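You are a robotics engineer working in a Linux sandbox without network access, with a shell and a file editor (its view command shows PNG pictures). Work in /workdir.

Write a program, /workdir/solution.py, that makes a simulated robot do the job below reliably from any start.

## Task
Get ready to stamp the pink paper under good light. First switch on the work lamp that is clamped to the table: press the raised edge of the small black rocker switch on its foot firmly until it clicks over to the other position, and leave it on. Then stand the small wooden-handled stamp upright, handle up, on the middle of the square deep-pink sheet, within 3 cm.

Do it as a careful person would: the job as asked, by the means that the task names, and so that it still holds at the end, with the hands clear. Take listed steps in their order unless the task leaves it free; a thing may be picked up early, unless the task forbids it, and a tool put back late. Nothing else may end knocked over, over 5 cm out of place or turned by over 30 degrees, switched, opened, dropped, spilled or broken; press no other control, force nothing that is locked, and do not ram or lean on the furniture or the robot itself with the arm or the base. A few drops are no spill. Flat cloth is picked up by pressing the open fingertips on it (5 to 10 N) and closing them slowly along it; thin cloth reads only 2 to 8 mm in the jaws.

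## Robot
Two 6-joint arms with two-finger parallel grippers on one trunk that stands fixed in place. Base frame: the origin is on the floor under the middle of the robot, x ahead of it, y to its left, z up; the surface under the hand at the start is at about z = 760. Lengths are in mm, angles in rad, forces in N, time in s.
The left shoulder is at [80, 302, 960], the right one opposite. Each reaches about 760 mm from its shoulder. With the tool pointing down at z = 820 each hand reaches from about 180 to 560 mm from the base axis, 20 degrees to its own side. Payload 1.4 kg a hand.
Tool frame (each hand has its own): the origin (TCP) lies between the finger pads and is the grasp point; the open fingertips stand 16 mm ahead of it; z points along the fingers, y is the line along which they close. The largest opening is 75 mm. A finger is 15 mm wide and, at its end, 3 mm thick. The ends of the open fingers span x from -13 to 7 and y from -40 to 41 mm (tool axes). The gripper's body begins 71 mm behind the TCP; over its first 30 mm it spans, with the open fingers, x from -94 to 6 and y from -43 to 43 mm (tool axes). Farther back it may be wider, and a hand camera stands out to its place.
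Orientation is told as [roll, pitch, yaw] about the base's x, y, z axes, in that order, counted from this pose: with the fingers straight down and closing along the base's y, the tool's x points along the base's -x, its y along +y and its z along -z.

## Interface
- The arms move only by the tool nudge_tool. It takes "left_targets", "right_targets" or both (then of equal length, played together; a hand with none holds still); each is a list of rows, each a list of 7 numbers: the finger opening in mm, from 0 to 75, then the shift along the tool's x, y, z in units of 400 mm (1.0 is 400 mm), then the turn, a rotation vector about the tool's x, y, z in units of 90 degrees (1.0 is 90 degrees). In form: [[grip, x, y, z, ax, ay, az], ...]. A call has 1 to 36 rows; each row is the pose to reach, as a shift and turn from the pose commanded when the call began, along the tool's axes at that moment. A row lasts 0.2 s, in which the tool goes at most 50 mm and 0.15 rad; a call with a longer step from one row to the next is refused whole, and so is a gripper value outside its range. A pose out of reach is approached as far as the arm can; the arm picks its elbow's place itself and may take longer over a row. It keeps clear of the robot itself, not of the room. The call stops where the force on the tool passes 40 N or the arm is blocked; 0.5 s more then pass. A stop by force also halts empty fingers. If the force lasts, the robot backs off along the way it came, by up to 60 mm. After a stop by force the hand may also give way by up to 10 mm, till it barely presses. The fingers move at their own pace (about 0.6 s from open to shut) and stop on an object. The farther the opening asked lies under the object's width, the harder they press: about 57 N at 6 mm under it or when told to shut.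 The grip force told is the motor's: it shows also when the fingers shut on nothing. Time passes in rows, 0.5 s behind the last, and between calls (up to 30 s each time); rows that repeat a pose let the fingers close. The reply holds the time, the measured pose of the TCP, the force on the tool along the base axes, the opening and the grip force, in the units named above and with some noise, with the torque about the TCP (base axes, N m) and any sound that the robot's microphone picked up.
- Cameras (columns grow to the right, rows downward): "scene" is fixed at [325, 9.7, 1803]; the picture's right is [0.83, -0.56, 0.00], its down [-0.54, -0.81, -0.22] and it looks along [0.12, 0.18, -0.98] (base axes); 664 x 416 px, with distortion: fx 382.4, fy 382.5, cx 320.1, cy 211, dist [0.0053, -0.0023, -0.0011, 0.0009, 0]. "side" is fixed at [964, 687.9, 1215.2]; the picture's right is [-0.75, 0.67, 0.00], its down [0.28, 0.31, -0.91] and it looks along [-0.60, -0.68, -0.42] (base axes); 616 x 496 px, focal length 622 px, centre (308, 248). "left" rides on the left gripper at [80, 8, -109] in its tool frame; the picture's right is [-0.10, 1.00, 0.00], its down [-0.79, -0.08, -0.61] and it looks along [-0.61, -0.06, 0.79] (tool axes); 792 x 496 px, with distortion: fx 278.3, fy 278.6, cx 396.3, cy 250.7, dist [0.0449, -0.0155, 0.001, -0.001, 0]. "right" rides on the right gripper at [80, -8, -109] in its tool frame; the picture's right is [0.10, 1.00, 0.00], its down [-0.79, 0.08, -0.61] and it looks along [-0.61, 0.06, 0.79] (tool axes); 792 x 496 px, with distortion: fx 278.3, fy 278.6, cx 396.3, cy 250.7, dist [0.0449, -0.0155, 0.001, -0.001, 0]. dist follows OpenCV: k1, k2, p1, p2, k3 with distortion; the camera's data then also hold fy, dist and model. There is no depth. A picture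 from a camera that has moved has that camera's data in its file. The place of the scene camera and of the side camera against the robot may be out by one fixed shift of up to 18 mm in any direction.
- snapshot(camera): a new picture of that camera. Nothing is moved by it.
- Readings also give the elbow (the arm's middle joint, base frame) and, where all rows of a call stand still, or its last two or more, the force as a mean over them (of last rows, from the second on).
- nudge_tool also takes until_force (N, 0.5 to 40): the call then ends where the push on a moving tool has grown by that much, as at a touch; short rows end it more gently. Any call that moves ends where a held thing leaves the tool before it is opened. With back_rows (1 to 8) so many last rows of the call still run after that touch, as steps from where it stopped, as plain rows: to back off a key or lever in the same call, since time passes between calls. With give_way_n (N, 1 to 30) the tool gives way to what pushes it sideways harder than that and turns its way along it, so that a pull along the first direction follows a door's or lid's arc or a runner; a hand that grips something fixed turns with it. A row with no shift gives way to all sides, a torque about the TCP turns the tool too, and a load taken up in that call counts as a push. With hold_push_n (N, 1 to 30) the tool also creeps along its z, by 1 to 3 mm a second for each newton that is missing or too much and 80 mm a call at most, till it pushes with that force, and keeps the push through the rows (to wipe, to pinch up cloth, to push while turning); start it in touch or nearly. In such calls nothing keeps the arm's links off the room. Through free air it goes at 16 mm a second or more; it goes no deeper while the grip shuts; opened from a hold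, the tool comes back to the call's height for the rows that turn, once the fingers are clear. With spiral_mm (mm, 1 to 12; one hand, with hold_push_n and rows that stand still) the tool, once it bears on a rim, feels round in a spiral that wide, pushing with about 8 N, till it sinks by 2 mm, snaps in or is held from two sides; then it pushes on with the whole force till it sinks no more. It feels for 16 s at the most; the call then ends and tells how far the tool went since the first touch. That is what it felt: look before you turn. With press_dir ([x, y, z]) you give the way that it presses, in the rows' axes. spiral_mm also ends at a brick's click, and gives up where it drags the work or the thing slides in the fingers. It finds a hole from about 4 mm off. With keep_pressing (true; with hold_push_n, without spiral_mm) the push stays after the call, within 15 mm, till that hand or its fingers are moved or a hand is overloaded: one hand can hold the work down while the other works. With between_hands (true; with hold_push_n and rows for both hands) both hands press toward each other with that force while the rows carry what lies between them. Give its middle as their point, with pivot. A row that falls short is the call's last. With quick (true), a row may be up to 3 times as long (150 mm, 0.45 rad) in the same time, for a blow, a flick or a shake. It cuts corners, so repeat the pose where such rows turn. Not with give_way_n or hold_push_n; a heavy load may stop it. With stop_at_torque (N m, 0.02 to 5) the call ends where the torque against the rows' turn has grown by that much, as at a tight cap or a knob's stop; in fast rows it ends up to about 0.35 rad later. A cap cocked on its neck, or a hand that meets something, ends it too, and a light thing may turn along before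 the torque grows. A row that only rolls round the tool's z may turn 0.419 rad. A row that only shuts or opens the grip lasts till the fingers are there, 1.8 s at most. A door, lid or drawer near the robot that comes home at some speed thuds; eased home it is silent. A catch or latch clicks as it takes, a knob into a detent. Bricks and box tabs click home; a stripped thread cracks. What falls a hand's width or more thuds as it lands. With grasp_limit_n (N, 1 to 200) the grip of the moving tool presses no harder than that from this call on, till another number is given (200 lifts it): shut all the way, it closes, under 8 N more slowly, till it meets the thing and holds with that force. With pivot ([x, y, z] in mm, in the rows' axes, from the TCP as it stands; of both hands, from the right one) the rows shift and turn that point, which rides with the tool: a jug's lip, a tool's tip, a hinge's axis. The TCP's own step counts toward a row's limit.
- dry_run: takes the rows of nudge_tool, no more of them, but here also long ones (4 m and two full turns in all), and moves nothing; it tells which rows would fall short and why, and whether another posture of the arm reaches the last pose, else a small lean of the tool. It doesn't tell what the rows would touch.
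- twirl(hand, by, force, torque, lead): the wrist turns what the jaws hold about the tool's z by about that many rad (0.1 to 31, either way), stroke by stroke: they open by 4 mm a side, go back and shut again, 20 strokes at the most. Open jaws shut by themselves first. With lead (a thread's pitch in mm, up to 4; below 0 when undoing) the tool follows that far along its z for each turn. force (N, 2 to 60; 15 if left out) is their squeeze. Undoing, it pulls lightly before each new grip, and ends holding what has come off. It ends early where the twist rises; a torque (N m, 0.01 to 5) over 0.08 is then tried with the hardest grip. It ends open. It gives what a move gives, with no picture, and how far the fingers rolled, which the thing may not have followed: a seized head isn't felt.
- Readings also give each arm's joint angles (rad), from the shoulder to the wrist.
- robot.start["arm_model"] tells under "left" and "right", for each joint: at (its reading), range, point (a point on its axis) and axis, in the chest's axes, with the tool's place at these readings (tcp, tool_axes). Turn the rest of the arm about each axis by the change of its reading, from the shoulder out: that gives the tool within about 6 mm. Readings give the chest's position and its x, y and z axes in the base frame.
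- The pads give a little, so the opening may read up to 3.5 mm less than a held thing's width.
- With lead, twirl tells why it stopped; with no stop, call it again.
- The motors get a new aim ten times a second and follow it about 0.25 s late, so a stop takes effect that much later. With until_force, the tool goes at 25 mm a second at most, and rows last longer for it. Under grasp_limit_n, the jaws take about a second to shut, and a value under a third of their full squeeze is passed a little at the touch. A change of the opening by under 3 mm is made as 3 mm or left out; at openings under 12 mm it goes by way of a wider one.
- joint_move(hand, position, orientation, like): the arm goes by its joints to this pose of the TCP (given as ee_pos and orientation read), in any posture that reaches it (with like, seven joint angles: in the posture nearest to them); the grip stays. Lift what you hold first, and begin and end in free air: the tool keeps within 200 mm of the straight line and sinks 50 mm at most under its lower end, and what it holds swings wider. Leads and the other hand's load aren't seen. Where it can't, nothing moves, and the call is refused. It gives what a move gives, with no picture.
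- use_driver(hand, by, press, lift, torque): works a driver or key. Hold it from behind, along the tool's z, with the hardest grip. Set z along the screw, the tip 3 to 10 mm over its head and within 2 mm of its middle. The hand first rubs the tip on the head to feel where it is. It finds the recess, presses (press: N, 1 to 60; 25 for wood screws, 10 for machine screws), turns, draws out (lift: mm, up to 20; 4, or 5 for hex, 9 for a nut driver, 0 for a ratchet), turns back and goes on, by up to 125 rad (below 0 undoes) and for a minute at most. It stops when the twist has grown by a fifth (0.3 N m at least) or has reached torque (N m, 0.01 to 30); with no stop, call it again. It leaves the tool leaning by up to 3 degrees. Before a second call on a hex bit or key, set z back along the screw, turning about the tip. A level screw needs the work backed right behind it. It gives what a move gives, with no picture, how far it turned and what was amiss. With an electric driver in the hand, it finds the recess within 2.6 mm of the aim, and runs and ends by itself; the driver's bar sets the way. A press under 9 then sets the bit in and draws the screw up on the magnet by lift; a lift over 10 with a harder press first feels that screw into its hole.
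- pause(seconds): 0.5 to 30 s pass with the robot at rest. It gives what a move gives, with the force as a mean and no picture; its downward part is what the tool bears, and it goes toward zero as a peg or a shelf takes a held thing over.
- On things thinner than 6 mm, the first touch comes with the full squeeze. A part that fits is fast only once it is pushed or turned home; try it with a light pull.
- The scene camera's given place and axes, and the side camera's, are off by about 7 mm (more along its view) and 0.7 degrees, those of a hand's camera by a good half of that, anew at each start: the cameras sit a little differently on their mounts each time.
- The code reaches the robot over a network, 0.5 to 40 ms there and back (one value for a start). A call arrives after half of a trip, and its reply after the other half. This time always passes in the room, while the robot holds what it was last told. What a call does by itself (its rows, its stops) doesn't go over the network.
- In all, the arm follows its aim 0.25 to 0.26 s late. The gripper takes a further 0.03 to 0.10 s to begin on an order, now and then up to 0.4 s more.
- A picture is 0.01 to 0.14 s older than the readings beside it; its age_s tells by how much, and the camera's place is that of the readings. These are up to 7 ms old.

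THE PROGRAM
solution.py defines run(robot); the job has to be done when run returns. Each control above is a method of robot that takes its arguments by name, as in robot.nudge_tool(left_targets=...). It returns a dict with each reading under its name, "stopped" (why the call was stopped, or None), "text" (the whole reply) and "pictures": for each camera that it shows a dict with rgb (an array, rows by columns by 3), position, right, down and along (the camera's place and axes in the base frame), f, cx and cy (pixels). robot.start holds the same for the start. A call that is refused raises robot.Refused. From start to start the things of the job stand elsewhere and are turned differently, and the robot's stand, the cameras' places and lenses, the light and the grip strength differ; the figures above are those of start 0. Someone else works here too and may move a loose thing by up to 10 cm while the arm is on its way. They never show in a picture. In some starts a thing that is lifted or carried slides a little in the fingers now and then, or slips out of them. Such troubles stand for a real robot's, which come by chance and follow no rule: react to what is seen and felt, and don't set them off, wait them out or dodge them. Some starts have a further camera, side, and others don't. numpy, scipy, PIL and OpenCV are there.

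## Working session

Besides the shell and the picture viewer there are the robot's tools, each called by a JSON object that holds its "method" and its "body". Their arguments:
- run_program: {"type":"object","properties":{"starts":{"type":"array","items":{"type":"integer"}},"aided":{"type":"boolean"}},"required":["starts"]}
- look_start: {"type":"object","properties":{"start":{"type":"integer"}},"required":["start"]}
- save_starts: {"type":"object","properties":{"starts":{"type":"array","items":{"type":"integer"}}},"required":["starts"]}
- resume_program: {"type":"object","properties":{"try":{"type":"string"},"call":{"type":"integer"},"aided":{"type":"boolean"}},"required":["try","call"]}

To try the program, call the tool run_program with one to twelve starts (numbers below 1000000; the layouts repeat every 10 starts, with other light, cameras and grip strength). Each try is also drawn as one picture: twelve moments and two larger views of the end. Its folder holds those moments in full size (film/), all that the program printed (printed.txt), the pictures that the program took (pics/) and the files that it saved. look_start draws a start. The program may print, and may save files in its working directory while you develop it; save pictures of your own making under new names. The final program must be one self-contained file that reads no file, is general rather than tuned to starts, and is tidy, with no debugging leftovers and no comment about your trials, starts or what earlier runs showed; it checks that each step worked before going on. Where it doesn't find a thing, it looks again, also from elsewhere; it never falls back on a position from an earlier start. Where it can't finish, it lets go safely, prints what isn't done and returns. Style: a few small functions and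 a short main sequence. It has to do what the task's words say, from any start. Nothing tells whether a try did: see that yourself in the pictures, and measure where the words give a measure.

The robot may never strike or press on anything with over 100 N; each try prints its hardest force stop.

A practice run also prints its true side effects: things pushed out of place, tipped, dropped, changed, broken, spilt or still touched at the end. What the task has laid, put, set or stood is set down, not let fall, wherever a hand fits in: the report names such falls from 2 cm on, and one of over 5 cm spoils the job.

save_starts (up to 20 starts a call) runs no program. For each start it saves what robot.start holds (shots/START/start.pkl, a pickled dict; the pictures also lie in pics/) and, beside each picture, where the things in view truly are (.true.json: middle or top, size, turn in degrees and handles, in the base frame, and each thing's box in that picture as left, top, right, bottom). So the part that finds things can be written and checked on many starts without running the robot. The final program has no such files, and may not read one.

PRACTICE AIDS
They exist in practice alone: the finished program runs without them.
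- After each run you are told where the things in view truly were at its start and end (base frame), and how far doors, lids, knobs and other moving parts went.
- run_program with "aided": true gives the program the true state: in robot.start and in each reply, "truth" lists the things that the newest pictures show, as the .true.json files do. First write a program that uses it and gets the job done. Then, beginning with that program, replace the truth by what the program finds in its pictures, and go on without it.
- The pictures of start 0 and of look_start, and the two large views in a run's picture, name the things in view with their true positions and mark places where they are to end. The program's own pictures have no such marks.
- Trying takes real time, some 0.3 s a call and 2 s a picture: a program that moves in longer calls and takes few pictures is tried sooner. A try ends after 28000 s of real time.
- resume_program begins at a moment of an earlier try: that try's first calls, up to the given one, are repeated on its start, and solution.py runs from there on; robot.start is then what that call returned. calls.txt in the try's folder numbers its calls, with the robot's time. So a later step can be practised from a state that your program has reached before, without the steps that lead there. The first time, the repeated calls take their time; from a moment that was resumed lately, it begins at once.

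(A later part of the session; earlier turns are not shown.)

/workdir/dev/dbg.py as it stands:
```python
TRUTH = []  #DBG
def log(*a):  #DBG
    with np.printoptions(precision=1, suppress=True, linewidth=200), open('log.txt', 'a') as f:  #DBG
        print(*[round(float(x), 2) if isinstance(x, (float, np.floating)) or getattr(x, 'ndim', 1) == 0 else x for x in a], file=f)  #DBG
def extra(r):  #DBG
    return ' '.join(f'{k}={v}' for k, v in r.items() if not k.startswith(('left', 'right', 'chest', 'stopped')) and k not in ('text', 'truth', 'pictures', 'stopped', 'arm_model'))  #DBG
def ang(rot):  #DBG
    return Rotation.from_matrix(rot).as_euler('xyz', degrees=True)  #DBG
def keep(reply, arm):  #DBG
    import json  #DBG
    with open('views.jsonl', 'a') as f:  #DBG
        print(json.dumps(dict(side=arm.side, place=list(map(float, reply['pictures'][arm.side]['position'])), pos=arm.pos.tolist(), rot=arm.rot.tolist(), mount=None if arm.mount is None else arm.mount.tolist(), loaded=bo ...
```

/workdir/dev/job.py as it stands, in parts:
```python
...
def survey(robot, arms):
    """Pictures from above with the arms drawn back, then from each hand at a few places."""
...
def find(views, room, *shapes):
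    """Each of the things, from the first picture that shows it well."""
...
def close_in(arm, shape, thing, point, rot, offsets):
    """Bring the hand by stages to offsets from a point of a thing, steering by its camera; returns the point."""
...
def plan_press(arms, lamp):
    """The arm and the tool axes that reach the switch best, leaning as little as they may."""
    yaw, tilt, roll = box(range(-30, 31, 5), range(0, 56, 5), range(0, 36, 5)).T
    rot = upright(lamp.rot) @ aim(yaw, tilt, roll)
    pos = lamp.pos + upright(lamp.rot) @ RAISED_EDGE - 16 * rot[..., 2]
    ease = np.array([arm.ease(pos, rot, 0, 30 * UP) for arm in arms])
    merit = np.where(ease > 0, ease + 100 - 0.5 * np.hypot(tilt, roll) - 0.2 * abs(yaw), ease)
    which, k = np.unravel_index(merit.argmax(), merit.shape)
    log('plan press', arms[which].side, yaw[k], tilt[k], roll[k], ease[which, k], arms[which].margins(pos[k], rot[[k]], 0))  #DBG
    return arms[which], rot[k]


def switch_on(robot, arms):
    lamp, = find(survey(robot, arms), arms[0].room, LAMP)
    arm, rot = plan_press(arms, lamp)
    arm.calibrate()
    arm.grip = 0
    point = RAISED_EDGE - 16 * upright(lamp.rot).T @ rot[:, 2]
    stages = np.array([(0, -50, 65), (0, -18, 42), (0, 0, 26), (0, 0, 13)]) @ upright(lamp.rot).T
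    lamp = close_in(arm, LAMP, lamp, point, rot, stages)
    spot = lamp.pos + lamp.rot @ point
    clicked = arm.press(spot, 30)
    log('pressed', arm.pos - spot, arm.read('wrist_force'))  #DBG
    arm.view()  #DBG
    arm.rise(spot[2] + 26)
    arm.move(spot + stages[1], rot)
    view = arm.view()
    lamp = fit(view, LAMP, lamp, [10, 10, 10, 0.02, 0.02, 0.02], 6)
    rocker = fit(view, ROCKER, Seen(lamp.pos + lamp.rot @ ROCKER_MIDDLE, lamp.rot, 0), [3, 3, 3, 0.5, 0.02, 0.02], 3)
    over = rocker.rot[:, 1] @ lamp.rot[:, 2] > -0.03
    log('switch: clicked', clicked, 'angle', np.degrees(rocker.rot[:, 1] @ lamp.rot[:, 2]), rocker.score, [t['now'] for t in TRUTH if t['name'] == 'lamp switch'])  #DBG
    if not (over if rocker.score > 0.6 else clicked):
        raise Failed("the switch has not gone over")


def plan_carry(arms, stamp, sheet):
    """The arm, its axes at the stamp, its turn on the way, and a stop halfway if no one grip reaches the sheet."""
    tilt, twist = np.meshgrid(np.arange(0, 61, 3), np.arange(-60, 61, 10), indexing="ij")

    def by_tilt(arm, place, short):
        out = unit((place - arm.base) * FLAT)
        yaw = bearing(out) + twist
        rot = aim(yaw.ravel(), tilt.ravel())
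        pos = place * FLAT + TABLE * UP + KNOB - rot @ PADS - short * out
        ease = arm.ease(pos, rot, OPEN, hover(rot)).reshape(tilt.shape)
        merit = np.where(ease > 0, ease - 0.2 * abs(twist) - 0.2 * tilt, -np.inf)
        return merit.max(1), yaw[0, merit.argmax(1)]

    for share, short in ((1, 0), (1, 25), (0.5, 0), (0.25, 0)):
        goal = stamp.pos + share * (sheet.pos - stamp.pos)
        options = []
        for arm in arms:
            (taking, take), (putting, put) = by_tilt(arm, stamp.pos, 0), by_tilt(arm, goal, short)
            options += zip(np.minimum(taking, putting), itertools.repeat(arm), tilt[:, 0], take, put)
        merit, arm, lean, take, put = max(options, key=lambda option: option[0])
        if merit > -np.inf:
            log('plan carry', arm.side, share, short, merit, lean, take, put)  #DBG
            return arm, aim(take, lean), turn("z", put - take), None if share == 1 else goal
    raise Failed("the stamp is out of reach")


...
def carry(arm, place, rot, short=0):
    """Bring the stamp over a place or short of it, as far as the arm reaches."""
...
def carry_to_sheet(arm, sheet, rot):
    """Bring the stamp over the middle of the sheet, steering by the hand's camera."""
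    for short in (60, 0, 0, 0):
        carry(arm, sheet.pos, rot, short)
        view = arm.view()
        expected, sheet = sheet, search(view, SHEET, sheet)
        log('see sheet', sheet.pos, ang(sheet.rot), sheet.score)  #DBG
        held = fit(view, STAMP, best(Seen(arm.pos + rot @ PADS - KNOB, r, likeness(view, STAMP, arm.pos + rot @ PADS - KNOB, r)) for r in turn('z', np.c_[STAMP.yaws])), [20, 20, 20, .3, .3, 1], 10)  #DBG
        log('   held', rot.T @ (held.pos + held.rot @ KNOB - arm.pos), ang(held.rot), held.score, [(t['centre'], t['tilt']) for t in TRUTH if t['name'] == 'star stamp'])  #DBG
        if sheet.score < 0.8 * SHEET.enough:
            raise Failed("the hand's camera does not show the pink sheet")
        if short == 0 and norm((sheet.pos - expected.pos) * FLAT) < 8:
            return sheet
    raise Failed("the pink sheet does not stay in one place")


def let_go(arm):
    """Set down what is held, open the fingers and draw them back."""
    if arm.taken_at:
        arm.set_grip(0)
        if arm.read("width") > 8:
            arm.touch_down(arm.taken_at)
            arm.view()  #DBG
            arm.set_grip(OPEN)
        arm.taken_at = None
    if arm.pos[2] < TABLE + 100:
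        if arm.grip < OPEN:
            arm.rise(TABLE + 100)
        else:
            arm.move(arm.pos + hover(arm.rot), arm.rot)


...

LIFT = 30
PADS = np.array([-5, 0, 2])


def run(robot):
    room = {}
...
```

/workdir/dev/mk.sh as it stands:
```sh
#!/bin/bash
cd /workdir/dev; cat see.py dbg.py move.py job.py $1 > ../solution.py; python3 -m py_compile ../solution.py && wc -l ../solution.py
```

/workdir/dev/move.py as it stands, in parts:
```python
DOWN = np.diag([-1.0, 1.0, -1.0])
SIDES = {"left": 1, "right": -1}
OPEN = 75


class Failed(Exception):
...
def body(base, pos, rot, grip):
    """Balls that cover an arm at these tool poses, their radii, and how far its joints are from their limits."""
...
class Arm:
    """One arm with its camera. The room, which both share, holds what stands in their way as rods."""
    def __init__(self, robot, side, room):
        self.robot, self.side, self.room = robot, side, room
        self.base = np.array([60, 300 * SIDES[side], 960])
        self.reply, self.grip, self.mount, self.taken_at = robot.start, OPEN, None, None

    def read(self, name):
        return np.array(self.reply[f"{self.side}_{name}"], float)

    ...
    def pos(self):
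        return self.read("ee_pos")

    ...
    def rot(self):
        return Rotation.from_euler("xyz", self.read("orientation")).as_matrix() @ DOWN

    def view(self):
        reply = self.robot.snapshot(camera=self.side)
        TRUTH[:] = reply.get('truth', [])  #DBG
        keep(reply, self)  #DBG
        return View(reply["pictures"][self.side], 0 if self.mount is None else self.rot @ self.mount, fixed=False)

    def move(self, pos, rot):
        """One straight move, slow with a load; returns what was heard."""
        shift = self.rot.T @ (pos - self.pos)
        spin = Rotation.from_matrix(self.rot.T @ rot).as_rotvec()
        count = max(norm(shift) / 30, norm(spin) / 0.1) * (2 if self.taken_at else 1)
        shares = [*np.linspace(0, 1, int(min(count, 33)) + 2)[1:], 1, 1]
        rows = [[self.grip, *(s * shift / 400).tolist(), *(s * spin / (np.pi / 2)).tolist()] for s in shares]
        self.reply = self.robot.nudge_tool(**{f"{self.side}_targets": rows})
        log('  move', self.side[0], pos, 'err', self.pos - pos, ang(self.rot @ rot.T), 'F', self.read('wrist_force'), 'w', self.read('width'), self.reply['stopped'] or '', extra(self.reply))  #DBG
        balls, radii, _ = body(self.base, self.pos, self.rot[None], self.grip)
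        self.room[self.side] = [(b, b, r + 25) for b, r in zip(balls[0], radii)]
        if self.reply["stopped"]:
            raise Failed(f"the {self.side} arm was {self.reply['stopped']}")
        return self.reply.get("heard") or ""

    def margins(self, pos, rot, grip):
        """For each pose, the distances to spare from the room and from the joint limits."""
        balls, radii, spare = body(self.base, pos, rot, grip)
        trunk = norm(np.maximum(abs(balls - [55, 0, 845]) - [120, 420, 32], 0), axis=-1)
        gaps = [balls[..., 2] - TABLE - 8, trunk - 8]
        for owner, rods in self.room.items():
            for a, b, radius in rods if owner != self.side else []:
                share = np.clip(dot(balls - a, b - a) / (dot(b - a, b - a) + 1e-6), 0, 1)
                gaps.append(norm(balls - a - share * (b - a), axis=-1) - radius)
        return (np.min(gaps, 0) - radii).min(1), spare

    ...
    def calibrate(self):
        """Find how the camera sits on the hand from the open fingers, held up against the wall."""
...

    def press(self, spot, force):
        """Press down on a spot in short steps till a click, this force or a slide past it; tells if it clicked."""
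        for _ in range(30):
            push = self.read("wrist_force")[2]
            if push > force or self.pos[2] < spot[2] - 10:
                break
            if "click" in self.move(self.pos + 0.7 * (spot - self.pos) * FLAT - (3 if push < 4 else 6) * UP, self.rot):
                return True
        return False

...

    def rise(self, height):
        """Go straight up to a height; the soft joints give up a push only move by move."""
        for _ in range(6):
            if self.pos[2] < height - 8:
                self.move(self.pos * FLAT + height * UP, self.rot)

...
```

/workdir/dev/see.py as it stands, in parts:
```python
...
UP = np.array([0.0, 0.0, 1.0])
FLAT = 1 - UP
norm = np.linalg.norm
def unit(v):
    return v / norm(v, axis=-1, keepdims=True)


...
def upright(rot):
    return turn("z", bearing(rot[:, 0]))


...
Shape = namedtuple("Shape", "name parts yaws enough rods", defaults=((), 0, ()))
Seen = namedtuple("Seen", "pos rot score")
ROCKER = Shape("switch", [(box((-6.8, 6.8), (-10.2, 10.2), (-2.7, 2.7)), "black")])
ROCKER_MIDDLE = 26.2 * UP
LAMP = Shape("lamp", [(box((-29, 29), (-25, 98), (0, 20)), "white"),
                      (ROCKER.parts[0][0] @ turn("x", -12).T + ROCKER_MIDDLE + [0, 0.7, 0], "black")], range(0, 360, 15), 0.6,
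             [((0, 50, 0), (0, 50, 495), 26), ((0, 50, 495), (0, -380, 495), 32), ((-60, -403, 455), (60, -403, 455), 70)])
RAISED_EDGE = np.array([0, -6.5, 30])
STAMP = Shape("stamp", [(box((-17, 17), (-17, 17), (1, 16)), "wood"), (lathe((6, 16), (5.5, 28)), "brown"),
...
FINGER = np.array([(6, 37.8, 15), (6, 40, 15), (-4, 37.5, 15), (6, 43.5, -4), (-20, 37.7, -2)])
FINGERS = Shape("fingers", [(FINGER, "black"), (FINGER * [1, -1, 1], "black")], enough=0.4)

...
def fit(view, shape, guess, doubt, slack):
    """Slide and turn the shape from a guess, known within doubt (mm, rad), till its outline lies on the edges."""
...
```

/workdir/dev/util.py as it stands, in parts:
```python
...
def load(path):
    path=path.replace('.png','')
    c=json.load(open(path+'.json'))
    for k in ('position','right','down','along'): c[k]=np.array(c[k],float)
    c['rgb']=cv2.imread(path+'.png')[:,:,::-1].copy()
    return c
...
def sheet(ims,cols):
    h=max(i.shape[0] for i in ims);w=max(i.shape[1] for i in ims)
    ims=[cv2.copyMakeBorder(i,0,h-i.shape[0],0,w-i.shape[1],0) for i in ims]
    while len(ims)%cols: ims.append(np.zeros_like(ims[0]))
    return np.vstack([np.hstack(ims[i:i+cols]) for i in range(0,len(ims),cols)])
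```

View /tmp/a.png

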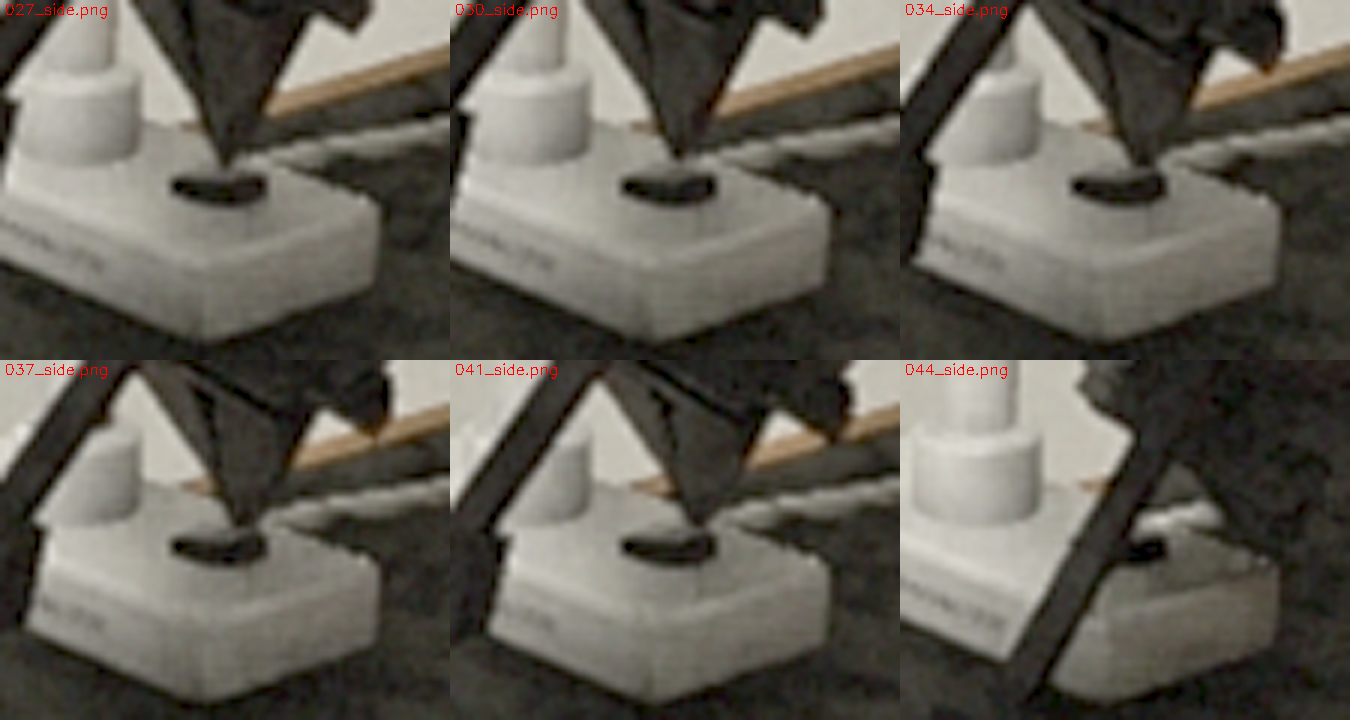

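```bash
cd /workdir/dev; sed -n 10,20p ../runs/006_start4/calls.txt | cut -c1-150; cat > e2.py <<'EOF'

def run(robot):
    room = {}
    arm = Arm(robot, 'right', room); arm.grip = 0; arm.mount = np.array([6.8, 5.4, -8.])
    arm.reply = robot.pause(seconds=0.5)
    spot = np.array([577.9, -8.1, 793.])
    lamp = Seen(np.array([589.8,8.8,751.]),np.eye(3),1)
    def show(tag):
        v = arm.view(); l = fit(v, LAMP, lamp, [10, 10, 10, 0.03, 0.03, 0.03], 6)
        tip = l.rot.T @ (arm.pos + arm.rot @ [6, 0, 15] - l.pos); s = tip - l.rot.T @ (v.place - l.pos)
        log(tag, arm.pos, arm.read('wrist_force'), 'tip', tip, 'on plane', tip + s * (32 - tip[2]) / s[2], l.score, arm.reply['stopped'], extra(arm.reply), [t['now'] for t in TRUTH if t['name'] == 'lamp switch'])
    for k in range(2):
        arm.move(spot + (16 - 5 * k) * UP, arm.rot)
    show('hover')
    out = unit((spot - arm.base) * FLAT)
    def push(f, d, n):
        arm.reply = robot.nudge_tool(right_targets=[[0, 0, 0, 0, 0, 0, 0]] * n, hold_push_n=f, press_dir=(arm.rot.T @ unit(d)).tolist())
    push(2, -UP, 8); show('touch'); print(arm.reply['text'][:900]); robot.snapshot(camera='side')
    arm.reply = robot.pause(seconds=1); show('pause')
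    for f in (4, 8, 14, 20, 28):
        push(f, -UP - 0.6 * out, 15); show(f)
    robot.snapshot(camera='side')
    arm.rise(830)
EOF
./mk.sh e2.py
```

```text
10 17.0 s nudge_tool
11 17.1 s snapshot
12 18.7 s nudge_tool
13 18.7 s snapshot
14 20.2 s nudge_tool
15 21.3 s nudge_tool
16 22.5 s nudge_tool
17 23.6 s nudge_tool
18 24.7 s nudge_tool
19 25.8 s nudge_tool
20 27.0 s nudge_tool
662 ../solution.py
```

{"method": "resume_program", "body": {"try": "006_start4", "call": 13, "aided": true}}

```text
start 4: the program ran to its end; ended at 50 s after 24 calls; force stops 0; side effects: none; picture: runs/008_start4/film.png
truly, at the start (base frame, mm): lamp switch middle [585.0, 10.0, 785.0], turned to -12.0 degrees (shut -12.0, open 12.0); star stamp middle [333.0, -191.0, 791.0], turned 153.0 degrees; pink sheet middle [720.0, -140.0, 760.0], its own corners [[640.0, -73.0, 760.0], [653.0, -220.0, 760.0], [800.0, -207.0, 760.0], [787.0, -60.0, 760.0]], 100% lying open; lamp arm middle [585.0, -128.0, 1253.0], turned to 0.0 degrees (shut 0.0, open 60.0); left table drawer middle [420.0, -260.0, 660.0], slid to -0.0 (shut 0.0, open 320.0); pink woven strip middle [575.0, -335.0, 760.0], its own corners [[554.0, -256.0, 760.0], [571.0, -417.0, 760.0], [596.0, -414.0, 760.0], [579.0, -253.0, 760.0]], 100% lying open; lamp head middle [584.0, -393.0, 1208.0], turned to 0.0 degrees (shut 0.0, open 45.0); orange woven strip middle [605.0, -332.0, 761.0], its own corners [[584.0, -250.0, 761.0], [601.0, -416.0, 761.0], [626.0, -413.0, 761.0], [609.0, -248.0, 761.0]], 100% lying open
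truly, at the end (base frame, mm): lamp switch middle [585.0, 9.0, 785.0], turned to 12.0 degrees (shut -12.0, open 12.0); star stamp middle [333.0, -191.0, 791.0], turned 153.0 degrees; pink sheet middle [720.0, -140.0, 760.0], its own corners [[640.0, -73.0, 760.0], [653.0, -220.0, 760.0], [800.0, -207.0, 760.0], [787.0, -60.0, 760.0]], 100% lying open; left table drawer middle [420.0, -260.0, 660.0], slid to -0.0 (shut 0.0, open 320.0); pink woven strip middle [575.0, -335.0, 760.0], its own corners [[554.0, -256.0, 760.0], [571.0, -417.0, 760.0], [596.0, -414.0, 760.0], [579.0, -253.0, 760.0]], 100% lying open; orange woven strip middle [605.0, -332.0, 761.0], its own corners [[584.0, -250.0, 761.0], [601.0, -416.0, 761.0], [626.0, -413.0, 761.0], [609.0, -248.0, 761.0]], 100% lying open; woven paper mat middle [620.0, -330.0, 761.0], its own corners [[528.0, -264.0, 760.0], [543.0, -414.0, 760.0], [712.0, -396.0, 760.0], [697.0, -247.0, 760.0]], 100% lying open; purple woven strip middle [635.0, -329.0, 761.0], its own corners [[614.0, -249.0, 760.0], [631.0, -410.0, 760.0], [656.0, -408.0, 760.0], [639.0, -247.0, 760.0]], 100% lying open; white woven strip middle [665.0, -325.0, 761.0], its own corners [[644.0, -244.0, 761.0], [661.0, -409.0, 761.0], [686.0, -407.0, 760.0], [668.0, -242.0, 760.0]], 100% lying open; work lamp cord middle [917.0, 18.0, 777.0]; lamp arm middle [585.0, -128.0, 1253.0], turned to 0.0 degrees (shut 0.0, open 60.0); pink paper offcut middle [585.0, -465.0, 761.0], its own corners [[591.0, -437.0, 761.0], [563.0, -484.0, 761.0], [580.0, -494.0, 761.0], [607.0, -446.0, 761.0]], 100% lying open
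truly, parts that move: lamp switch turns from -12 (shut) to 12 (open) degrees: -12 at the start, -12 to 12 on the way, 12 at the end; lamp arm turns from 0 (shut) to 60 (open) degrees: 0 at the start, 0 to 0 on the way, 0 at the end; left table drawer slides from 0 (shut) to 320 (open) mm: -0 at the start, -0 to -0 on the way, -0 at the end; lamp head turns from 0 (shut) to 45 (open) degrees: 0 at the start, 0 to 0 on the way, 0 at the end
t: 24.2
left_ee_pos: [286.9, 406.7, 912.5]
left_orientation: [0.004, -0.005, 0.433]
left_wrist_force: [-0.2, -0.2, 1.0]
left_mean force: [-0.24, 0.3, 1.11]
left_torque: [-0.01, 0.06, -0.03]
left_width: 75.0
left_finger_force: 0.1
left_joint angles: [-0.436, 0.117, 0.0, 1.972, 1.047, 1.574, -0.003]
left_elbow: [106.0, 321.1, 1222.1]
right_ee_pos: [577.2, -6.8, 800.5]
right_orientation: [0.37, -0.534, -0.003]
right_wrist_force: [5.1, 2.3, 3.7]
right_mean force: [4.45, 2.66, 3.34]
right_torque: [-0.03, -0.05, -0.06]
right_width: 0.0
right_finger_force: 39.1
right_joint angles: [0.456, 1.033, 0.0, 1.096, 0.382, 1.457, 0.394]
right_elbow: [282.0, -191.3, 1095.0]
right joints allow a turn about the tool's z of: [1.571, -2.443]
chest position: [-0.2, -0.2, 959.8]
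chest axes: [[1.0, 0.0, 0.0002], [0.0, 1.0, 0.0], [-0.0002, 0.0, 1.0]]
```

```bash
cd /workdir/runs; cut -c1-260 $(ls -d 0* | tail -1)/log.txt
```

```text
  move r [577.9  -8.1 809. ] err [ 1.3  4.  -7.5] [ 0.1 -0.2 -0.2] F [ 3.3  1.1 -0.5] w 0.0  t=20.8
  move r [577.9  -8.1 804. ] err [-0.7  1.2 -2.6] [-0.2  0.2  0.1] F [ 6.1  4.  -0.3] w 0.0  t=21.9
hover [577.2  -6.9 801.4] [ 6.1  4.  -0.3] tip [-14.3  -8.   35.8] on plane [-6.8 -5.1 32. ] 0.54 None t=21.9 [-11.8]
touch [577.2  -6.8 800.5] [5.1 2.3 3.7] tip [-14.3  -7.2  35.6] on plane [-7.2 -4.4 32. ] 0.53 None t=24.2 [-11.3]
pause [577.1  -6.8 800.5] [4.9 2.1 3.8] tip [-14.4  -7.3  35.7] on plane [-7.1 -4.5 32. ] 0.53 None t=25.8 [-11.3]
4 [576.4  -7.4 798.8] [3.  1.4 5.8] tip [-15.3  -7.8  35.1] on plane [-8.  -4.9 32. ] 0.5 None t=29.4 [-10.8]
8 [573.4 -10.1 792.3] [-1.1 -1.   9.4] tip [-26.1 -11.9  34.7] on plane [-19.4  -9.2  32. ] 0.48 None t=33.1 heard=click [12.0]
14 [572.2 -10.5 788.7] [-4.3 -3.6 16. ] tip [-14.1  -9.   24.6] on plane [-43.7 -22.3  32. ] 0.35 None t=36.7 [12.0]
20 [571.7  -9.6 786.6] [ 0.7  0.3 -0.5] tip [-16.   -8.5  25.4] on plane [283.1 118.4  32. ] 0.19 stopped in row 15 (right hand): the arm was blocked (hand on something outside); the commanded pose is now the measured one t=40.8 stops so far=1 [12.0]
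28 [565.7 -15.5 798.7] [-5.4 -6.5 29.4] tip [-24.1 -16.8  41.8] on plane [-102.6  -48.5   32. ] 0.14 None t=44.5 stops so far=1 [12.0]
  move r [565.7 -15.5 830. ] err [  0.2  -1.1 -30.2] [-2.1 -1.2 -1. ] F [4.  0.1 8.6] w 0.0  t=45.9 stops so far=1
  move r [565.9 -16.6 830. ] err [-15.5  -8.1 -46.1] [-4.7  5.  -0.3] F [ 2.7  0.  -0.3] w 0.0  t=47.3 stops so far=1
  move r [550.4 -24.7 830. ] err [-11.7  -3.1 -19.2] [-1.9  3.2  0.4] F [ 0.   0.2 -2.7] w 0.0  t=48.6 stops so far=1
  move r [538.7 -27.8 830. ] err [-1.8 -0.3 -1.8] [-0.1  0.2  0. ] F [-0.8 -0.7 -2.7] w 0.0  t=49.7 stops so far=1
```

```bash
cd /workdir/dev; cp job.py job_v2.py; cp move.py move_v2.py; cp see.py see_v2.py; python3 - <<'EOF'
import re
s=open('see.py').read()
s=s.replace("RAISED_EDGE = np.array([0, -6.5, 30])","RAISED_EDGE = np.array([-3, -8, 32])")
s=s.replace('''FINGERS = Shape("fingers"''','''FINGERTIP = np.array([6, 0, 15])
PADS = np.array([-5, 0, 2])
FINGERS = Shape("fingers"''')
open('see.py','w').write(s)

s=open('move.py').read()
s=s.replace("OPEN = 75\n","OPEN = 75\nLIFT = 30\n")
s=s.replace('''        self.reply, self.grip, self.mount, self.taken_at = robot.start, OPEN, None, None
''','''        self.reply, self.heard = robot.start, ""
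        self.grip, self.mount, self.taken_at = OPEN, None, None
''')
a=s.index("    def move(self"); b=s.index("    def margins(")
s=s[:a]+'''    def nudge(self, rows, **options):
        self.reply = self.robot.nudge_tool(**{f"{self.side}_targets": [[self.grip, *row] for row in rows]}, **options)
        self.heard += self.reply.get("heard") or ""
        log('  ', self.side[0], options.get('hold_push_n', ''), self.pos, ang(self.rot @ DOWN).round(), 'F', self.read('wrist_force'), 'w', self.read('width'), self.reply['stopped'] or '', extra(self.reply))  #DBG
        balls, radii, _ = body(self.base, self.pos, self.rot[None], self.grip)
        self.room[self.side] = [(b, b, r + 25) for b, r in zip(balls[0], radii)]
        if self.reply["stopped"]:
            raise Failed(f"the {self.side} arm was {self.reply['stopped']}")

    def move(self, pos, rot):
        """One straight move, slow with a load."""
        shift = self.rot.T @ (pos - self.pos)
        spin = Rotation.from_matrix(self.rot.T @ rot).as_rotvec()
        count = max(norm(shift) / 30, norm(spin) / 0.1) * (2 if self.taken_at else 1)
        shares = [*np.linspace(0, 1, int(min(count, 33)) + 2)[1:], 1, 1]
        log('  to', pos)  #DBG
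        self.nudge(np.outer(shares, np.append(shift / 400, spin / (np.pi / 2))).tolist())

    def push(self, force, way, seconds):
        """Creep along a way, given in the tool's axes, till the tool pushes with this force."""
        self.nudge([[0] * 6] * (5 * seconds), hold_push_n=force, press_dir=unit(way).tolist())

'''+s[b:]
a=s.index("    def press(self"); b=s.index("    def rise(")
s=s[:a]+'''    def press(self):
        """Press down ever harder till a click, against the fingers' lean so that they do not skid, then ease off."""
        way = self.rot.T @ (-UP - self.rot[:, 2] * FLAT)
        with suppress(Failed):
            for force in (4, 6, 9, 13, 18, 25):
                if "click" not in self.heard:
                    self.push(force, way, 2)
            self.push(1, way, 5)

    def touch_down(self):
        """Lower the load till the table bears it."""
        self.move(self.pos * FLAT + (self.taken_at + 15) * UP, self.rot)
        self.push(1, self.rot.T @ -UP, 4)
        log('touched', self.pos[2] - self.taken_at)  #DBG

'''+s[b:]
open('move.py','w').write(s)

s=open('job.py').read()
s=s.replace("pos = lamp.pos + upright(lamp.rot) @ RAISED_EDGE - 16 * rot[..., 2]","pos = lamp.pos + upright(lamp.rot) @ RAISED_EDGE - rot @ FINGERTIP")
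a=s.index("def switch_on("); b=s.index("def plan_carry(")
s=s[:a]+'''def touch_rocker(arm, lamp, rot):
    """Rest the fingertip lightly on the raised edge; the camera shows where it has landed, and it tries again."""
    spot = lamp.pos + lamp.rot @ RAISED_EDGE - rot @ FINGERTIP
    for _ in range(3):
        for height in (15, 12, 9):
            arm.move(spot + height * UP, rot)
        arm.push(1, rot.T @ -UP, 2)
        view = arm.view()
        lamp = fit(view, LAMP, lamp, [10, 10, 10, 0.03, 0.03, 0.03], 6)
        tip, eye = (np.array([arm.pos + arm.rot @ FINGERTIP, view.place]) - lamp.pos) @ lamp.rot
        level = RAISED_EDGE[2] - (10 if tip[2] < RAISED_EDGE[2] - 7 else 0)
        miss = (tip + (tip - eye) * (level - tip[2]) / (tip - eye)[2] - RAISED_EDGE) * FLAT
        log('TOUCH', arm.pos - spot, 'tip', tip, 'miss', miss, lamp.score, [t['now'] for t in TRUTH if t['name'] == 'lamp switch'])  #DBG
        if (abs(miss) < [6, 3.5, 1]).all() or "click" in arm.heard:
            return
        spot = arm.pos - lamp.rot @ (np.clip(miss, -10, 10) + (level - RAISED_EDGE[2]) * UP)
        arm.rise(spot[2] + 20)
    arm.move(spot + 9 * UP, rot)
    arm.push(1, rot.T @ -UP, 2)


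def switch_on(robot, arms):
    lamp, = find(survey(robot, arms), arms[0].room, LAMP)
    arm, rot = plan_press(arms, lamp)
    arm.calibrate()
    arm.grip = 0
    point = RAISED_EDGE - upright(lamp.rot).T @ rot @ FINGERTIP
    stages = np.array([(0, -50, 65), (0, -18, 42), (0, 0, 24)]) @ upright(lamp.rot).T
    lamp = close_in(arm, LAMP, lamp, point, rot, stages)
    touch_rocker(arm, lamp, rot)
    arm.press()
    spot = lamp.pos + lamp.rot @ point
    arm.rise(spot[2] + 30)
    arm.move(spot + stages[1], rot)
    view = arm.view()
    lamp = fit(view, LAMP, lamp, [10, 10, 10, 0.02, 0.02, 0.02], 6)
    rocker = fit(view, ROCKER, Seen(lamp.pos + lamp.rot @ ROCKER_MIDDLE, lamp.rot, 0), [3, 3, 3, 0.5, 0.02, 0.02], 3)
    over = rocker.score > 0.6 and rocker.rot[:, 1] @ lamp.rot[:, 2] > 0.05
    log('SWITCH', arm.heard, 'angle', np.degrees(rocker.rot[:, 1] @ lamp.rot[:, 2]), rocker.score, [t['now'] for t in TRUTH if t['name'] == 'lamp switch'])  #DBG
    if not (over or "click" in arm.heard):
        raise Failed("the switch has not gone over")


'''+s[b:]
s=s.replace("for short in (60, 0, 0, 0):\n        carry(arm, sheet.pos, rot, short)","for _ in range(4):\n        carry(arm, sheet.pos, rot, 75)")
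s=s.replace('''        if short == 0 and norm((sheet.pos - expected.pos) * FLAT) < 8:
            return sheet''','''        if norm((sheet.pos - expected.pos) * FLAT) < 35:
            carry(arm, sheet.pos, rot)
            return sheet''')
s=s.replace("arm.touch_down(arm.taken_at)","arm.touch_down()")
s=s.replace('''LIFT = 30
PADS = np.array([-5, 0, 2])


''','')
open('job.py','w').write(s)
EOF
./mk.sh; cat > /workdir/dev/lg.sh <<'EOF'
#!/bin/bash
# lg.sh run  -> key lines
grep -v "^  " /workdir/runs/$1/log.txt | cut -c1-${2:-170}
EOF
chmod +x lg.sh
```

```text
659 ../solution.py
```

{"method": "run_program", "body": {"starts": [4,0], "aided": true}}

```text
start 4: the program ran to its end; ended at 110 s after 75 calls; force stops 0; side effects: none; picture: runs/009_start4/film.png
truly, at the start (base frame, mm): lamp switch middle [585.0, 10.0, 785.0], turned to -12.0 degrees (shut -12.0, open 12.0); star stamp middle [333.0, -191.0, 791.0], turned 153.0 degrees; pink sheet middle [720.0, -140.0, 760.0], its own corners [[640.0, -73.0, 760.0], [653.0, -220.0, 760.0], [800.0, -207.0, 760.0], [787.0, -60.0, 760.0]], 100% lying open; lamp arm middle [585.0, -128.0, 1253.0], turned to 0.0 degrees (shut 0.0, open 60.0); left table drawer middle [420.0, -260.0, 660.0], slid to -0.0 (shut 0.0, open 320.0); pink woven strip middle [575.0, -335.0, 760.0], its own corners [[554.0, -256.0, 760.0], [571.0, -417.0, 760.0], [596.0, -414.0, 760.0], [579.0, -253.0, 760.0]], 100% lying open; lamp head middle [584.0, -393.0, 1208.0], turned to 0.0 degrees (shut 0.0, open 45.0); orange woven strip middle [605.0, -332.0, 761.0], its own corners [[584.0, -250.0, 761.0], [601.0, -416.0, 761.0], [626.0, -413.0, 761.0], [609.0, -248.0, 761.0]], 100% lying open
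truly, at the end (base frame, mm): lamp switch middle [585.0, 9.0, 785.0], turned to 12.0 degrees (shut -12.0, open 12.0); star stamp middle [712.0, -126.0, 791.0], turned 106.0 degrees; pink sheet middle [721.0, -140.0, 760.0], its own corners [[643.0, -70.0, 760.0], [651.0, -218.0, 760.0], [798.0, -210.0, 760.0], [791.0, -63.0, 760.0]], 100% lying open; green paper offcut middle [535.0, -475.0, 761.0], its own corners [[515.0, -446.0, 761.0], [544.0, -509.0, 762.0], [555.0, -504.0, 762.0], [526.0, -441.0, 761.0]], 100% lying open; left table drawer middle [420.0, -260.0, 660.0], slid to -0.0 (shut 0.0, open 320.0); pink woven strip middle [575.0, -335.0, 760.0], its own corners [[554.0, -256.0, 760.0], [571.0, -417.0, 760.0], [596.0, -414.0, 760.0], [579.0, -253.0, 760.0]], 100% lying open; pink paper offcut middle [585.0, -465.0, 761.0], its own corners [[591.0, -437.0, 761.0], [563.0, -484.0, 761.0], [580.0, -494.0, 761.0], [607.0, -446.0, 761.0]], 100% lying open; orange woven strip middle [605.0, -332.0, 761.0], its own corners [[584.0, -250.0, 761.0], [601.0, -416.0, 761.0], [626.0, -413.0, 761.0], [609.0, -248.0, 761.0]], 100% lying open; woven paper mat middle [620.0, -330.0, 761.0], its own corners [[528.0, -264.0, 760.0], [543.0, -414.0, 760.0], [712.0, -396.0, 760.0], [697.0, -247.0, 760.0]], 100% lying open; purple woven strip middle [635.0, -329.0, 761.0], its own corners [[614.0, -249.0, 760.0], [631.0, -410.0, 760.0], [656.0, -408.0, 760.0], [639.0, -247.0, 760.0]], 100% lying open; purple paper offcut middle [645.0, -488.0, 761.0], its own corners [[621.0, -489.0, 761.0], [663.0, -504.0, 762.0], [669.0, -488.0, 762.0], [627.0, -472.0, 761.0]], 100% lying open; white woven strip middle [665.0, -325.0, 761.0], its own corners [[644.0, -244.0, 761.0], [661.0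, -409.0, 761.0], [686.0, -407.0, 760.0], [668.0, -242.0, 760.0]], 100% lying open; lamp head middle [584.0, -393.0, 1208.0], turned to 0.0 degrees (shut 0.0, open 45.0); middle table drawer middle [420.0, -750.0, 660.0], slid to 0.0 (shut 0.0, open 320.0)
truly, parts that move: lamp switch turns from -12 (shut) to 12 (open) degrees: -12 at the start, -12 to 12 on the way, 12 at the end; lamp arm turns from 0 (shut) to 60 (open) degrees: 0 at the start, 0 to 0 on the way, 0 at the end; left table drawer slides from 0 (shut) to 320 (open) mm: -0 at the start, -0 to -0 on the way, -0 at the end; lamp head turns from 0 (shut) to 45 (open) degrees: 0 at the start, 0 to 0 on the way, 0 at the end; middle table drawer slides from 0 (shut) to 320 (open) mm: 0 at the start, 0 to 0 on the way, 0 at the end; blue ink pad lid turns from 0 (shut) to 125 (open) degrees: -0 at the start, -0 to -0 on the way, -0 at the end

start 0: the program ran to its end; ended at 79 s after 51 calls; force stops 0; side effects: none; picture: runs/009_start0/film.png
truly, at the start (base frame, mm): lamp switch middle [635.0, 361.0, 785.0], turned to -12.0 degrees (shut -12.0, open 12.0); star stamp middle [389.0, 64.0, 791.0], turned 9.0 degrees; pink sheet middle [770.0, 210.0, 760.0], its own corners [[690.0, 277.0, 760.0], [703.0, 130.0, 760.0], [850.0, 143.0, 760.0], [837.0, 290.0, 760.0]], 100% lying open; green paper offcut middle [585.0, -125.0, 761.0], its own corners [[565.0, -96.0, 761.0], [595.0, -159.0, 762.0], [605.0, -154.0, 762.0], [576.0, -91.0, 761.0]], 100% lying open; folded white sheet middle [664.0, -412.0, 762.0], its own corners [[717.0, -299.0, 760.0], [757.0, -502.0, 760.0], [756.0, -504.0, 761.0], [713.0, -298.0, 761.0]], 52% lying open; pink paper offcut middle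 [635.0, -115.0, 761.0], its own corners [[641.0, -87.0, 761.0], [613.0, -134.0, 761.0], [630.0, -144.0, 761.0], [657.0, -96.0, 761.0]], 100% lying open; purple paper offcut middle [695.0, -138.0, 761.0], its own corners [[671.0, -139.0, 761.0], [713.0, -154.0, 762.0], [719.0, -137.0, 762.0], [677.0, -122.0, 761.0]], 100% lying open; lamp arm middle [635.0, 222.0, 1253.0], turned to 0.0 degrees (shut 0.0, open 60.0); pink woven strip middle [625.0, 15.0, 760.0], its own corners [[604.0, 95.0, 760.0], [621.0, -67.0, 760.0], [646.0, -64.0, 760.0], [629.0, 97.0, 760.0]], 100% lying open; artificial rose posy middle [806.0, -210.0, 781.0], turned -90.0 degrees; orange woven strip middle [655.0, 18.0, 761.0], its own corners [[634.0, 100.0, 761.0], [651.0, -65.0, 761.0], [676.0, -63.0, 761.0], [659.0, 102.0, 761.0]], 100% lying open; woven paper mat middle [670.0, 20.0, 761.0], its own corners [[578.0, 86.0, 760.0], [593.0, -63.0, 760.0], [762.0, -46.0, 760.0], [747.0, 104.0, 760.0]], 100% lying open; red mechanical pencil middle [704.0, -587.0, 764.0], turned 114.0 degrees
truly, at the end (base frame, mm): lamp switch middle [635.0, 359.0, 785.0], turned to 12.0 degrees (shut -12.0, open 12.0); star stamp middle [768.0, 217.0, 791.0], turned 36.0 degrees; pink sheet middle [771.0, 213.0, 760.0], its own corners [[693.0, 283.0, 760.0], [702.0, 135.0, 760.0], [850.0, 144.0, 760.0], [840.0, 292.0, 760.0]], 100% lying open; middle table drawer middle [470.0, -400.0, 660.0], slid to 0.0 (shut 0.0, open 320.0); folded white sheet middle [664.0, -412.0, 762.0], its own corners [[717.0, -299.0, 760.0], [757.0, -502.0, 760.0], [756.0, -504.0, 761.0], [713.0, -298.0, 761.0]], 52% lying open; green paper offcut middle [585.0, -125.0, 761.0], its own corners [[565.0, -96.0, 761.0], [595.0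, -159.0, 762.0], [605.0, -154.0, 762.0], [576.0, -91.0, 761.0]], 100% lying open
truly, parts that move: lamp switch turns from -12 (shut) to 12 (open) degrees: -12 at the start, -12 to 12 on the way, 12 at the end; lamp arm turns from 0 (shut) to 60 (open) degrees: 0 at the start, 0 to 0 on the way, 0 at the end; left table drawer slides from 0 (shut) to 320 (open) mm: -0 at the start, -0 to -0 on the way, -0 at the end; lamp head turns from 0 (shut) to 45 (open) degrees: 0 at the start, 0 to 0 on the way, 0 at the end; middle table drawer slides from 0 (shut) to 320 (open) mm: 0 at the start, 0 to 0 on the way, 0 at the end; blue ink pad lid turns from 0 (shut) to 125 (open) degrees: -0 at the start, -0 to -0 on the way, -0 at the end
```

```bash
cd /workdir/runs; sed -n '/plan press/,/SWITCH/p' 009_start4/log.txt | cut -c1-150 | grep -v "^  to"; echo; sed -n '/see sheet/,$p' 009_start4/log.txt | cut -c1-150; echo ======; ../dev/lg.sh 009_start0 | grep -E "TOUCH|SWITCH|plan"; sed -n '/see sheet/,$p' 009_start0/log.txt | cut -c1-150
```

```text
plan press right -5.0 30.0 20.0 64.63 (array([21.2]), array([39.5]))
   r  [ 359.7 -159.2  951.4] [  3. -62.  23.] F [ 0.8 -0.6  2.2] w 75.0  t=10.5
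fingers right [ 6.7  5.1 -8. ] 0.57
   r  [567.7 -30.6 870.8] [ 19. -31.  -4.] F [-6.7 -2.2  0.5] w 0.0  t=13.3
see lamp [586.7   7.3 749.6] [ 1.8  0.  -0.5] 0.73
   miss [ 13.6 -26.5  -9.4]
   r  [578.  -26.2 836.2] [ 20. -29.  -5.] F [-6.8 -2.9 -0.1] w 0.0  t=15.2
see lamp [590.6   7.1 750.5] [ 1.2 -0.4 -1. ] 0.63
   miss [6.7 1.5 3.2]
   r  [589.6  -8.9 824.3] [ 21. -30.  -6.] F [-2.2 -2.1  0.9] w 0.0  t=16.8
see lamp [589.2   9.1 751.2] [ 0.7 -0.4 -1. ] 0.6
   miss [-6.3  4.5 -2.1]
   r  [584.9  -1.7 817.4] [ 20. -30.  -5.] F [-1.  -0.7  2. ] w 0.0  t=18.5
   r  [582.3  -4.1 808.4] [ 20. -30.  -5.] F [6.3 2.1 0.4] w 0.0  t=19.6
   r  [582.6  -5.1 807.2] [ 20. -30.  -5.] F [-3.3 -2.2  0.8] w 0.0  t=20.7
   r 1 [585.7  -3.2 800.5] [ 20. -31.  -5.] F [-1.2 -0.9  2.6] w 0.0  t=23.2
TOUCH [2.2 1.  2.2] tip [-3.9 -5.  34.6] miss [4.5 4.6 0. ] 0.53 [-11.7]
   r  [583.3  -4.7 802.1] [ 20. -30.  -5.] F [-1.4 -0.3 -1.5] w 0.0  t=24.5
   r  [579.2  -6.7 809. ] [ 19. -28.  -4.] F [ 6.1  3.3 -2.6] w 0.0  t=25.6
   r  [579.7  -6.7 821.3] [ 19. -29.  -5.] F [ 1.1  0.  -2.9] w 0.0  t=26.7
   r  [581.8  -6.1 819.8] [ 21. -30.  -5.] F [ 6.6  3.8 -0.4] w 0.0  t=27.9
   r  [581.6  -6.5 818. ] [ 20. -30.  -5.] F [4.5 2.2 0.2] w 0.0  t=29.0
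   r  [583.   -6.6 818.1] [ 20. -31.  -5.] F [0.8 0.  0.9] w 0.0  t=30.1
   r 1 [585.9  -5.  800.5] [ 21. -31.  -6.] F [-1.  0.  4.] w 0.0  t=32.6
TOUCH [4.8 2.6 0.1] tip [-4.8 -5.7 35.2] miss [5.  4.3 0. ] 0.52 [-11.7]
   r  [583.7  -5.8 801.5] [ 20. -31.  -5.] F [-2.1 -0.6 -1. ] w 0.0  t=33.9
   r  [578.9  -8.5 809.1] [ 19. -29.  -5.] F [-1.2  0.6 -3.4] w 0.0  t=35.0
   r  [579.6  -8.4 823. ] [ 19. -30.  -5.] F [ 0.1  0.6 -1.9] w 0.0  t=36.1
   r  [582.2  -7.9 823.2] [ 20. -30.  -5.] F [ 4.7  2.8 -1.2] w 0.0  t=37.2
   r  [581.5  -8.5 817. ] [ 20. -30.  -5.] F [ 3.3  2.1 -0.3] w 0.0  t=38.4
   r  [582.1  -9.2 815.9] [ 21. -30.  -5.] F [-6.2 -2.1  0. ] w 0.0  t=39.5
   r 1 [585.1  -7.5 801.4] [ 21. -31.  -5.] F [-0.5 -0.8  3.5] w 0.0  t=42.0
TOUCH [4.4 1.7 1. ] tip [-5.7 -8.1 36.2] miss [6.1 2.6 0. ] 0.52 [-11.7]
   r  [583.5  -8.5 802.1] [ 21. -30.  -5.] F [-1.   0.1 -0.9] w 0.0  t=43.3
   r  [578.7 -11.  812. ] [ 19. -29.  -5.] F [-0.6  0.9 -2.5] w 0.0  t=44.4
   r  [579.3 -10.6 822.9] [ 20. -29.  -5.] F [-0.6 -0.1 -2.8] w 0.0  t=45.5
   r  [580.6  -9.2 817.5] [ 20. -30.  -5.] F [ 6.1  2.5 -0.7] w 0.0  t=46.6
   r 1 [584.6  -8.1 802.4] [ 21. -31.  -6.] F [-6.1 -3.   1.6] w 0.0  t=49.2
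   r 4 [587.4  -6.5 798.8] [ 24. -35.  -7.] F [3.3 1.7 4.2] w 0.0  t=51.7
   r 6 [588.4  -5.8 796.8] [ 26. -37.  -8.] F [2.1 1.3 6.6] w 0.0  t=54.2
   r 9 [591.   -4.9 793.3] [ 29. -40. -10.] F [1.5 1.  6.8] w 0.0  t=56.8
   r 13 [597.7  -4.5 791. ] [ 35. -45. -15.] F [0.5 0.7 0.1] w 0.0 stopped in row 10 (right hand): the arm was blocked (hand on something outside); th
   r  [590.3  -8.5 810.1] [ 32. -43. -13.] F [-1.1 -0.7 -2.5] w 0.0  t=61.1 stops so far=1
   r  [590.7  -8.7 828.8] [ 32. -43. -13.] F [-1.2  0.1 -2.3] w 0.0  t=62.2 stops so far=1
   r  [586.5 -19.8 856. ] [ 21. -32.  -5.] F [-7.1 -3.5 -0.5] w 0.0  t=63.7 stops so far=1
SWITCH click angle 10.82 0.78 [12.0]

see sheet [ 717.8 -138.4  744.6] [ 3.2 -1.8 94.7] 0.95
   held [-7.3  1.4 11.7] [ 1.2 -0.5  0.8] 0.83 [([627.0, -139.0, 836.0], 3)]
  to [ 713.4 -139.3  832.5]
   r  [ 712.6 -136.2  832.6] [  8. -54.   8.] F [ 3.6  1.2 -0.7] w 22.1  t=92.2 stops so far=1
  to [ 712.6 -136.2  832.6]
   r  [ 712.5 -136.2  832.2] [  8. -54.   8.] F [-3.6 -1.4  1. ] w 22.1  t=93.3 stops so far=1
  to [ 712.5 -136.2  832.2]
   r  [ 712.5 -136.3  832.1] [  8. -54.   8.] F [-3.9 -0.1  0.5] w 22.1  t=94.5 stops so far=1
  to [ 712.5 -136.3  817.5]
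   r  [ 713.7 -136.   821.6] [  8. -54.   8.] F [0.  0.8 1.3] w 22.1  t=95.6 stops so far=1
   r 1 [ 721.6 -133.9  799.9] [  9. -57.   8.] F [-7.7 -1.7  5.2] w 22.1  t=100.1 stops so far=1
touched -2.6
  to [ 721.6 -133.9  799.9]
   r  [ 720.  -134.6  797.2] [  9. -56.   8.] F [-3.6 -0.7  2.2] w 75.0  t=101.7 stops so far=1
  to [ 720.  -134.6  797.2]
   r  [ 719.9 -134.7  796.9] [  9. -56.   8.] F [-3.8 -0.6  2.7] w 75.0  t=102.8 stops so far=1
  to [ 672.3 -150.6  856.9]
   r  [ 669.6 -151.6  834.7] [  9. -54.   8.] F [ 4.9  1.9 -1.4] w 75.0  t=104.4 stops so far=1
  to [ 637.3 -162.5  876.7]
   r  [ 637.7 -162.2  875.9] [  9. -54.   8.] F [ 3.2  1.5 -0.6] w 75.0  t=105.7 stops so far=1
RESULT [-4.2 14.7  0.6] [ 8.7 19.3 -7. ] 0.73 0.84 true [-9. 14. 31.]
  to [ 286.6 -405.7  910. ]
   r  [ 289.3 -406.7  914.6] [ -0.   0. -25.] F [ 1.2 -0.2  0.2] w 75.0  t=110.0 stops so far=1
======
plan press left 0.0 30.0 15.0 65.0 (array([15.]), array([45.6]))
TOUCH [3.7 0.  1.4] tip [-0.7 -5.6 34.3] miss [5.6 3.  0. ] 0.58 [-10.6]
SWITCH click angle 8.47 0.74 [12.0]
plan carry left 1 0 27.85 57.0 -36.04 -7.58
see sheet [772.3 213.1 764.6] [ 3.6 -1.4  3.9] 0.84
   held [-5.7 -0.5  9.5] [-0.3 -3.1 31.6] 0.86 [([681.0, 215.0, 832.0], 1)]
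 travel left legs 1 here/there 62.49 2.93
  to [760.  214.9 842.7]
   l  [761.8 216.6 845. ] [  6. -56. -12.] F [-9.6  0.9  1.2] w 22.8  t=61.1
  to [761.8 216.6 845. ]
   l  [761.8 216.5 845. ] [  5. -56. -12.] F [-9.1  1.   0.6] w 22.8  t=62.2
  to [761.8 216.5 845. ]
   l  [761.8 216.5 845. ] [  5. -56. -12.] F [-8.1  1.5  0.5] w 22.8  t=63.4
  to [761.8 216.5 827.7]
   l  [758.7 216.4 820.9] [  5. -55. -12.] F [ 2.9  0.3 -0.2] w 22.8  t=64.7
   l 1 [769.6 214.8 812.9] [  6. -59. -12.] F [-6.4  1.   5.2] w 22.8  t=69.3
touched 0.2
  to [769.6 214.8 812.9]
   l  [762.3 216.5 791.5] [  6. -57. -12.] F [ 0.3 -0.4  0.3] w 74.9  t=70.9
  to [762.3 216.5 791.5]
   l  [762.2 216.5 791.4] [  6. -57. -12.] F [-0.1 -0.1  0.8] w 74.9  t=72.1
  to [712.3 221.5 851.4]
   l  [711.4 222.3 839.2] [  5. -55. -12.] F [ 7.1 -1.9 -0.5] w 74.9  t=73.6
  to [677.  225.7 881.2]
   l  [677.5 226.1 880.4] [  5. -55. -12.] F [ 5.2 -1.  -1.3] w 74.9  t=75.0
RESULT [-2.4  3.6  0.2] [-0.7  3.3 -0.7] 0.74 0.85 true [-3.  4. 31.]
  to [286.6 405.7 910. ]
   l  [287.6 403.9 911.5] [-0. -1. 25.] F [7.1 1.2 0.9] w 74.9  t=79.3
```

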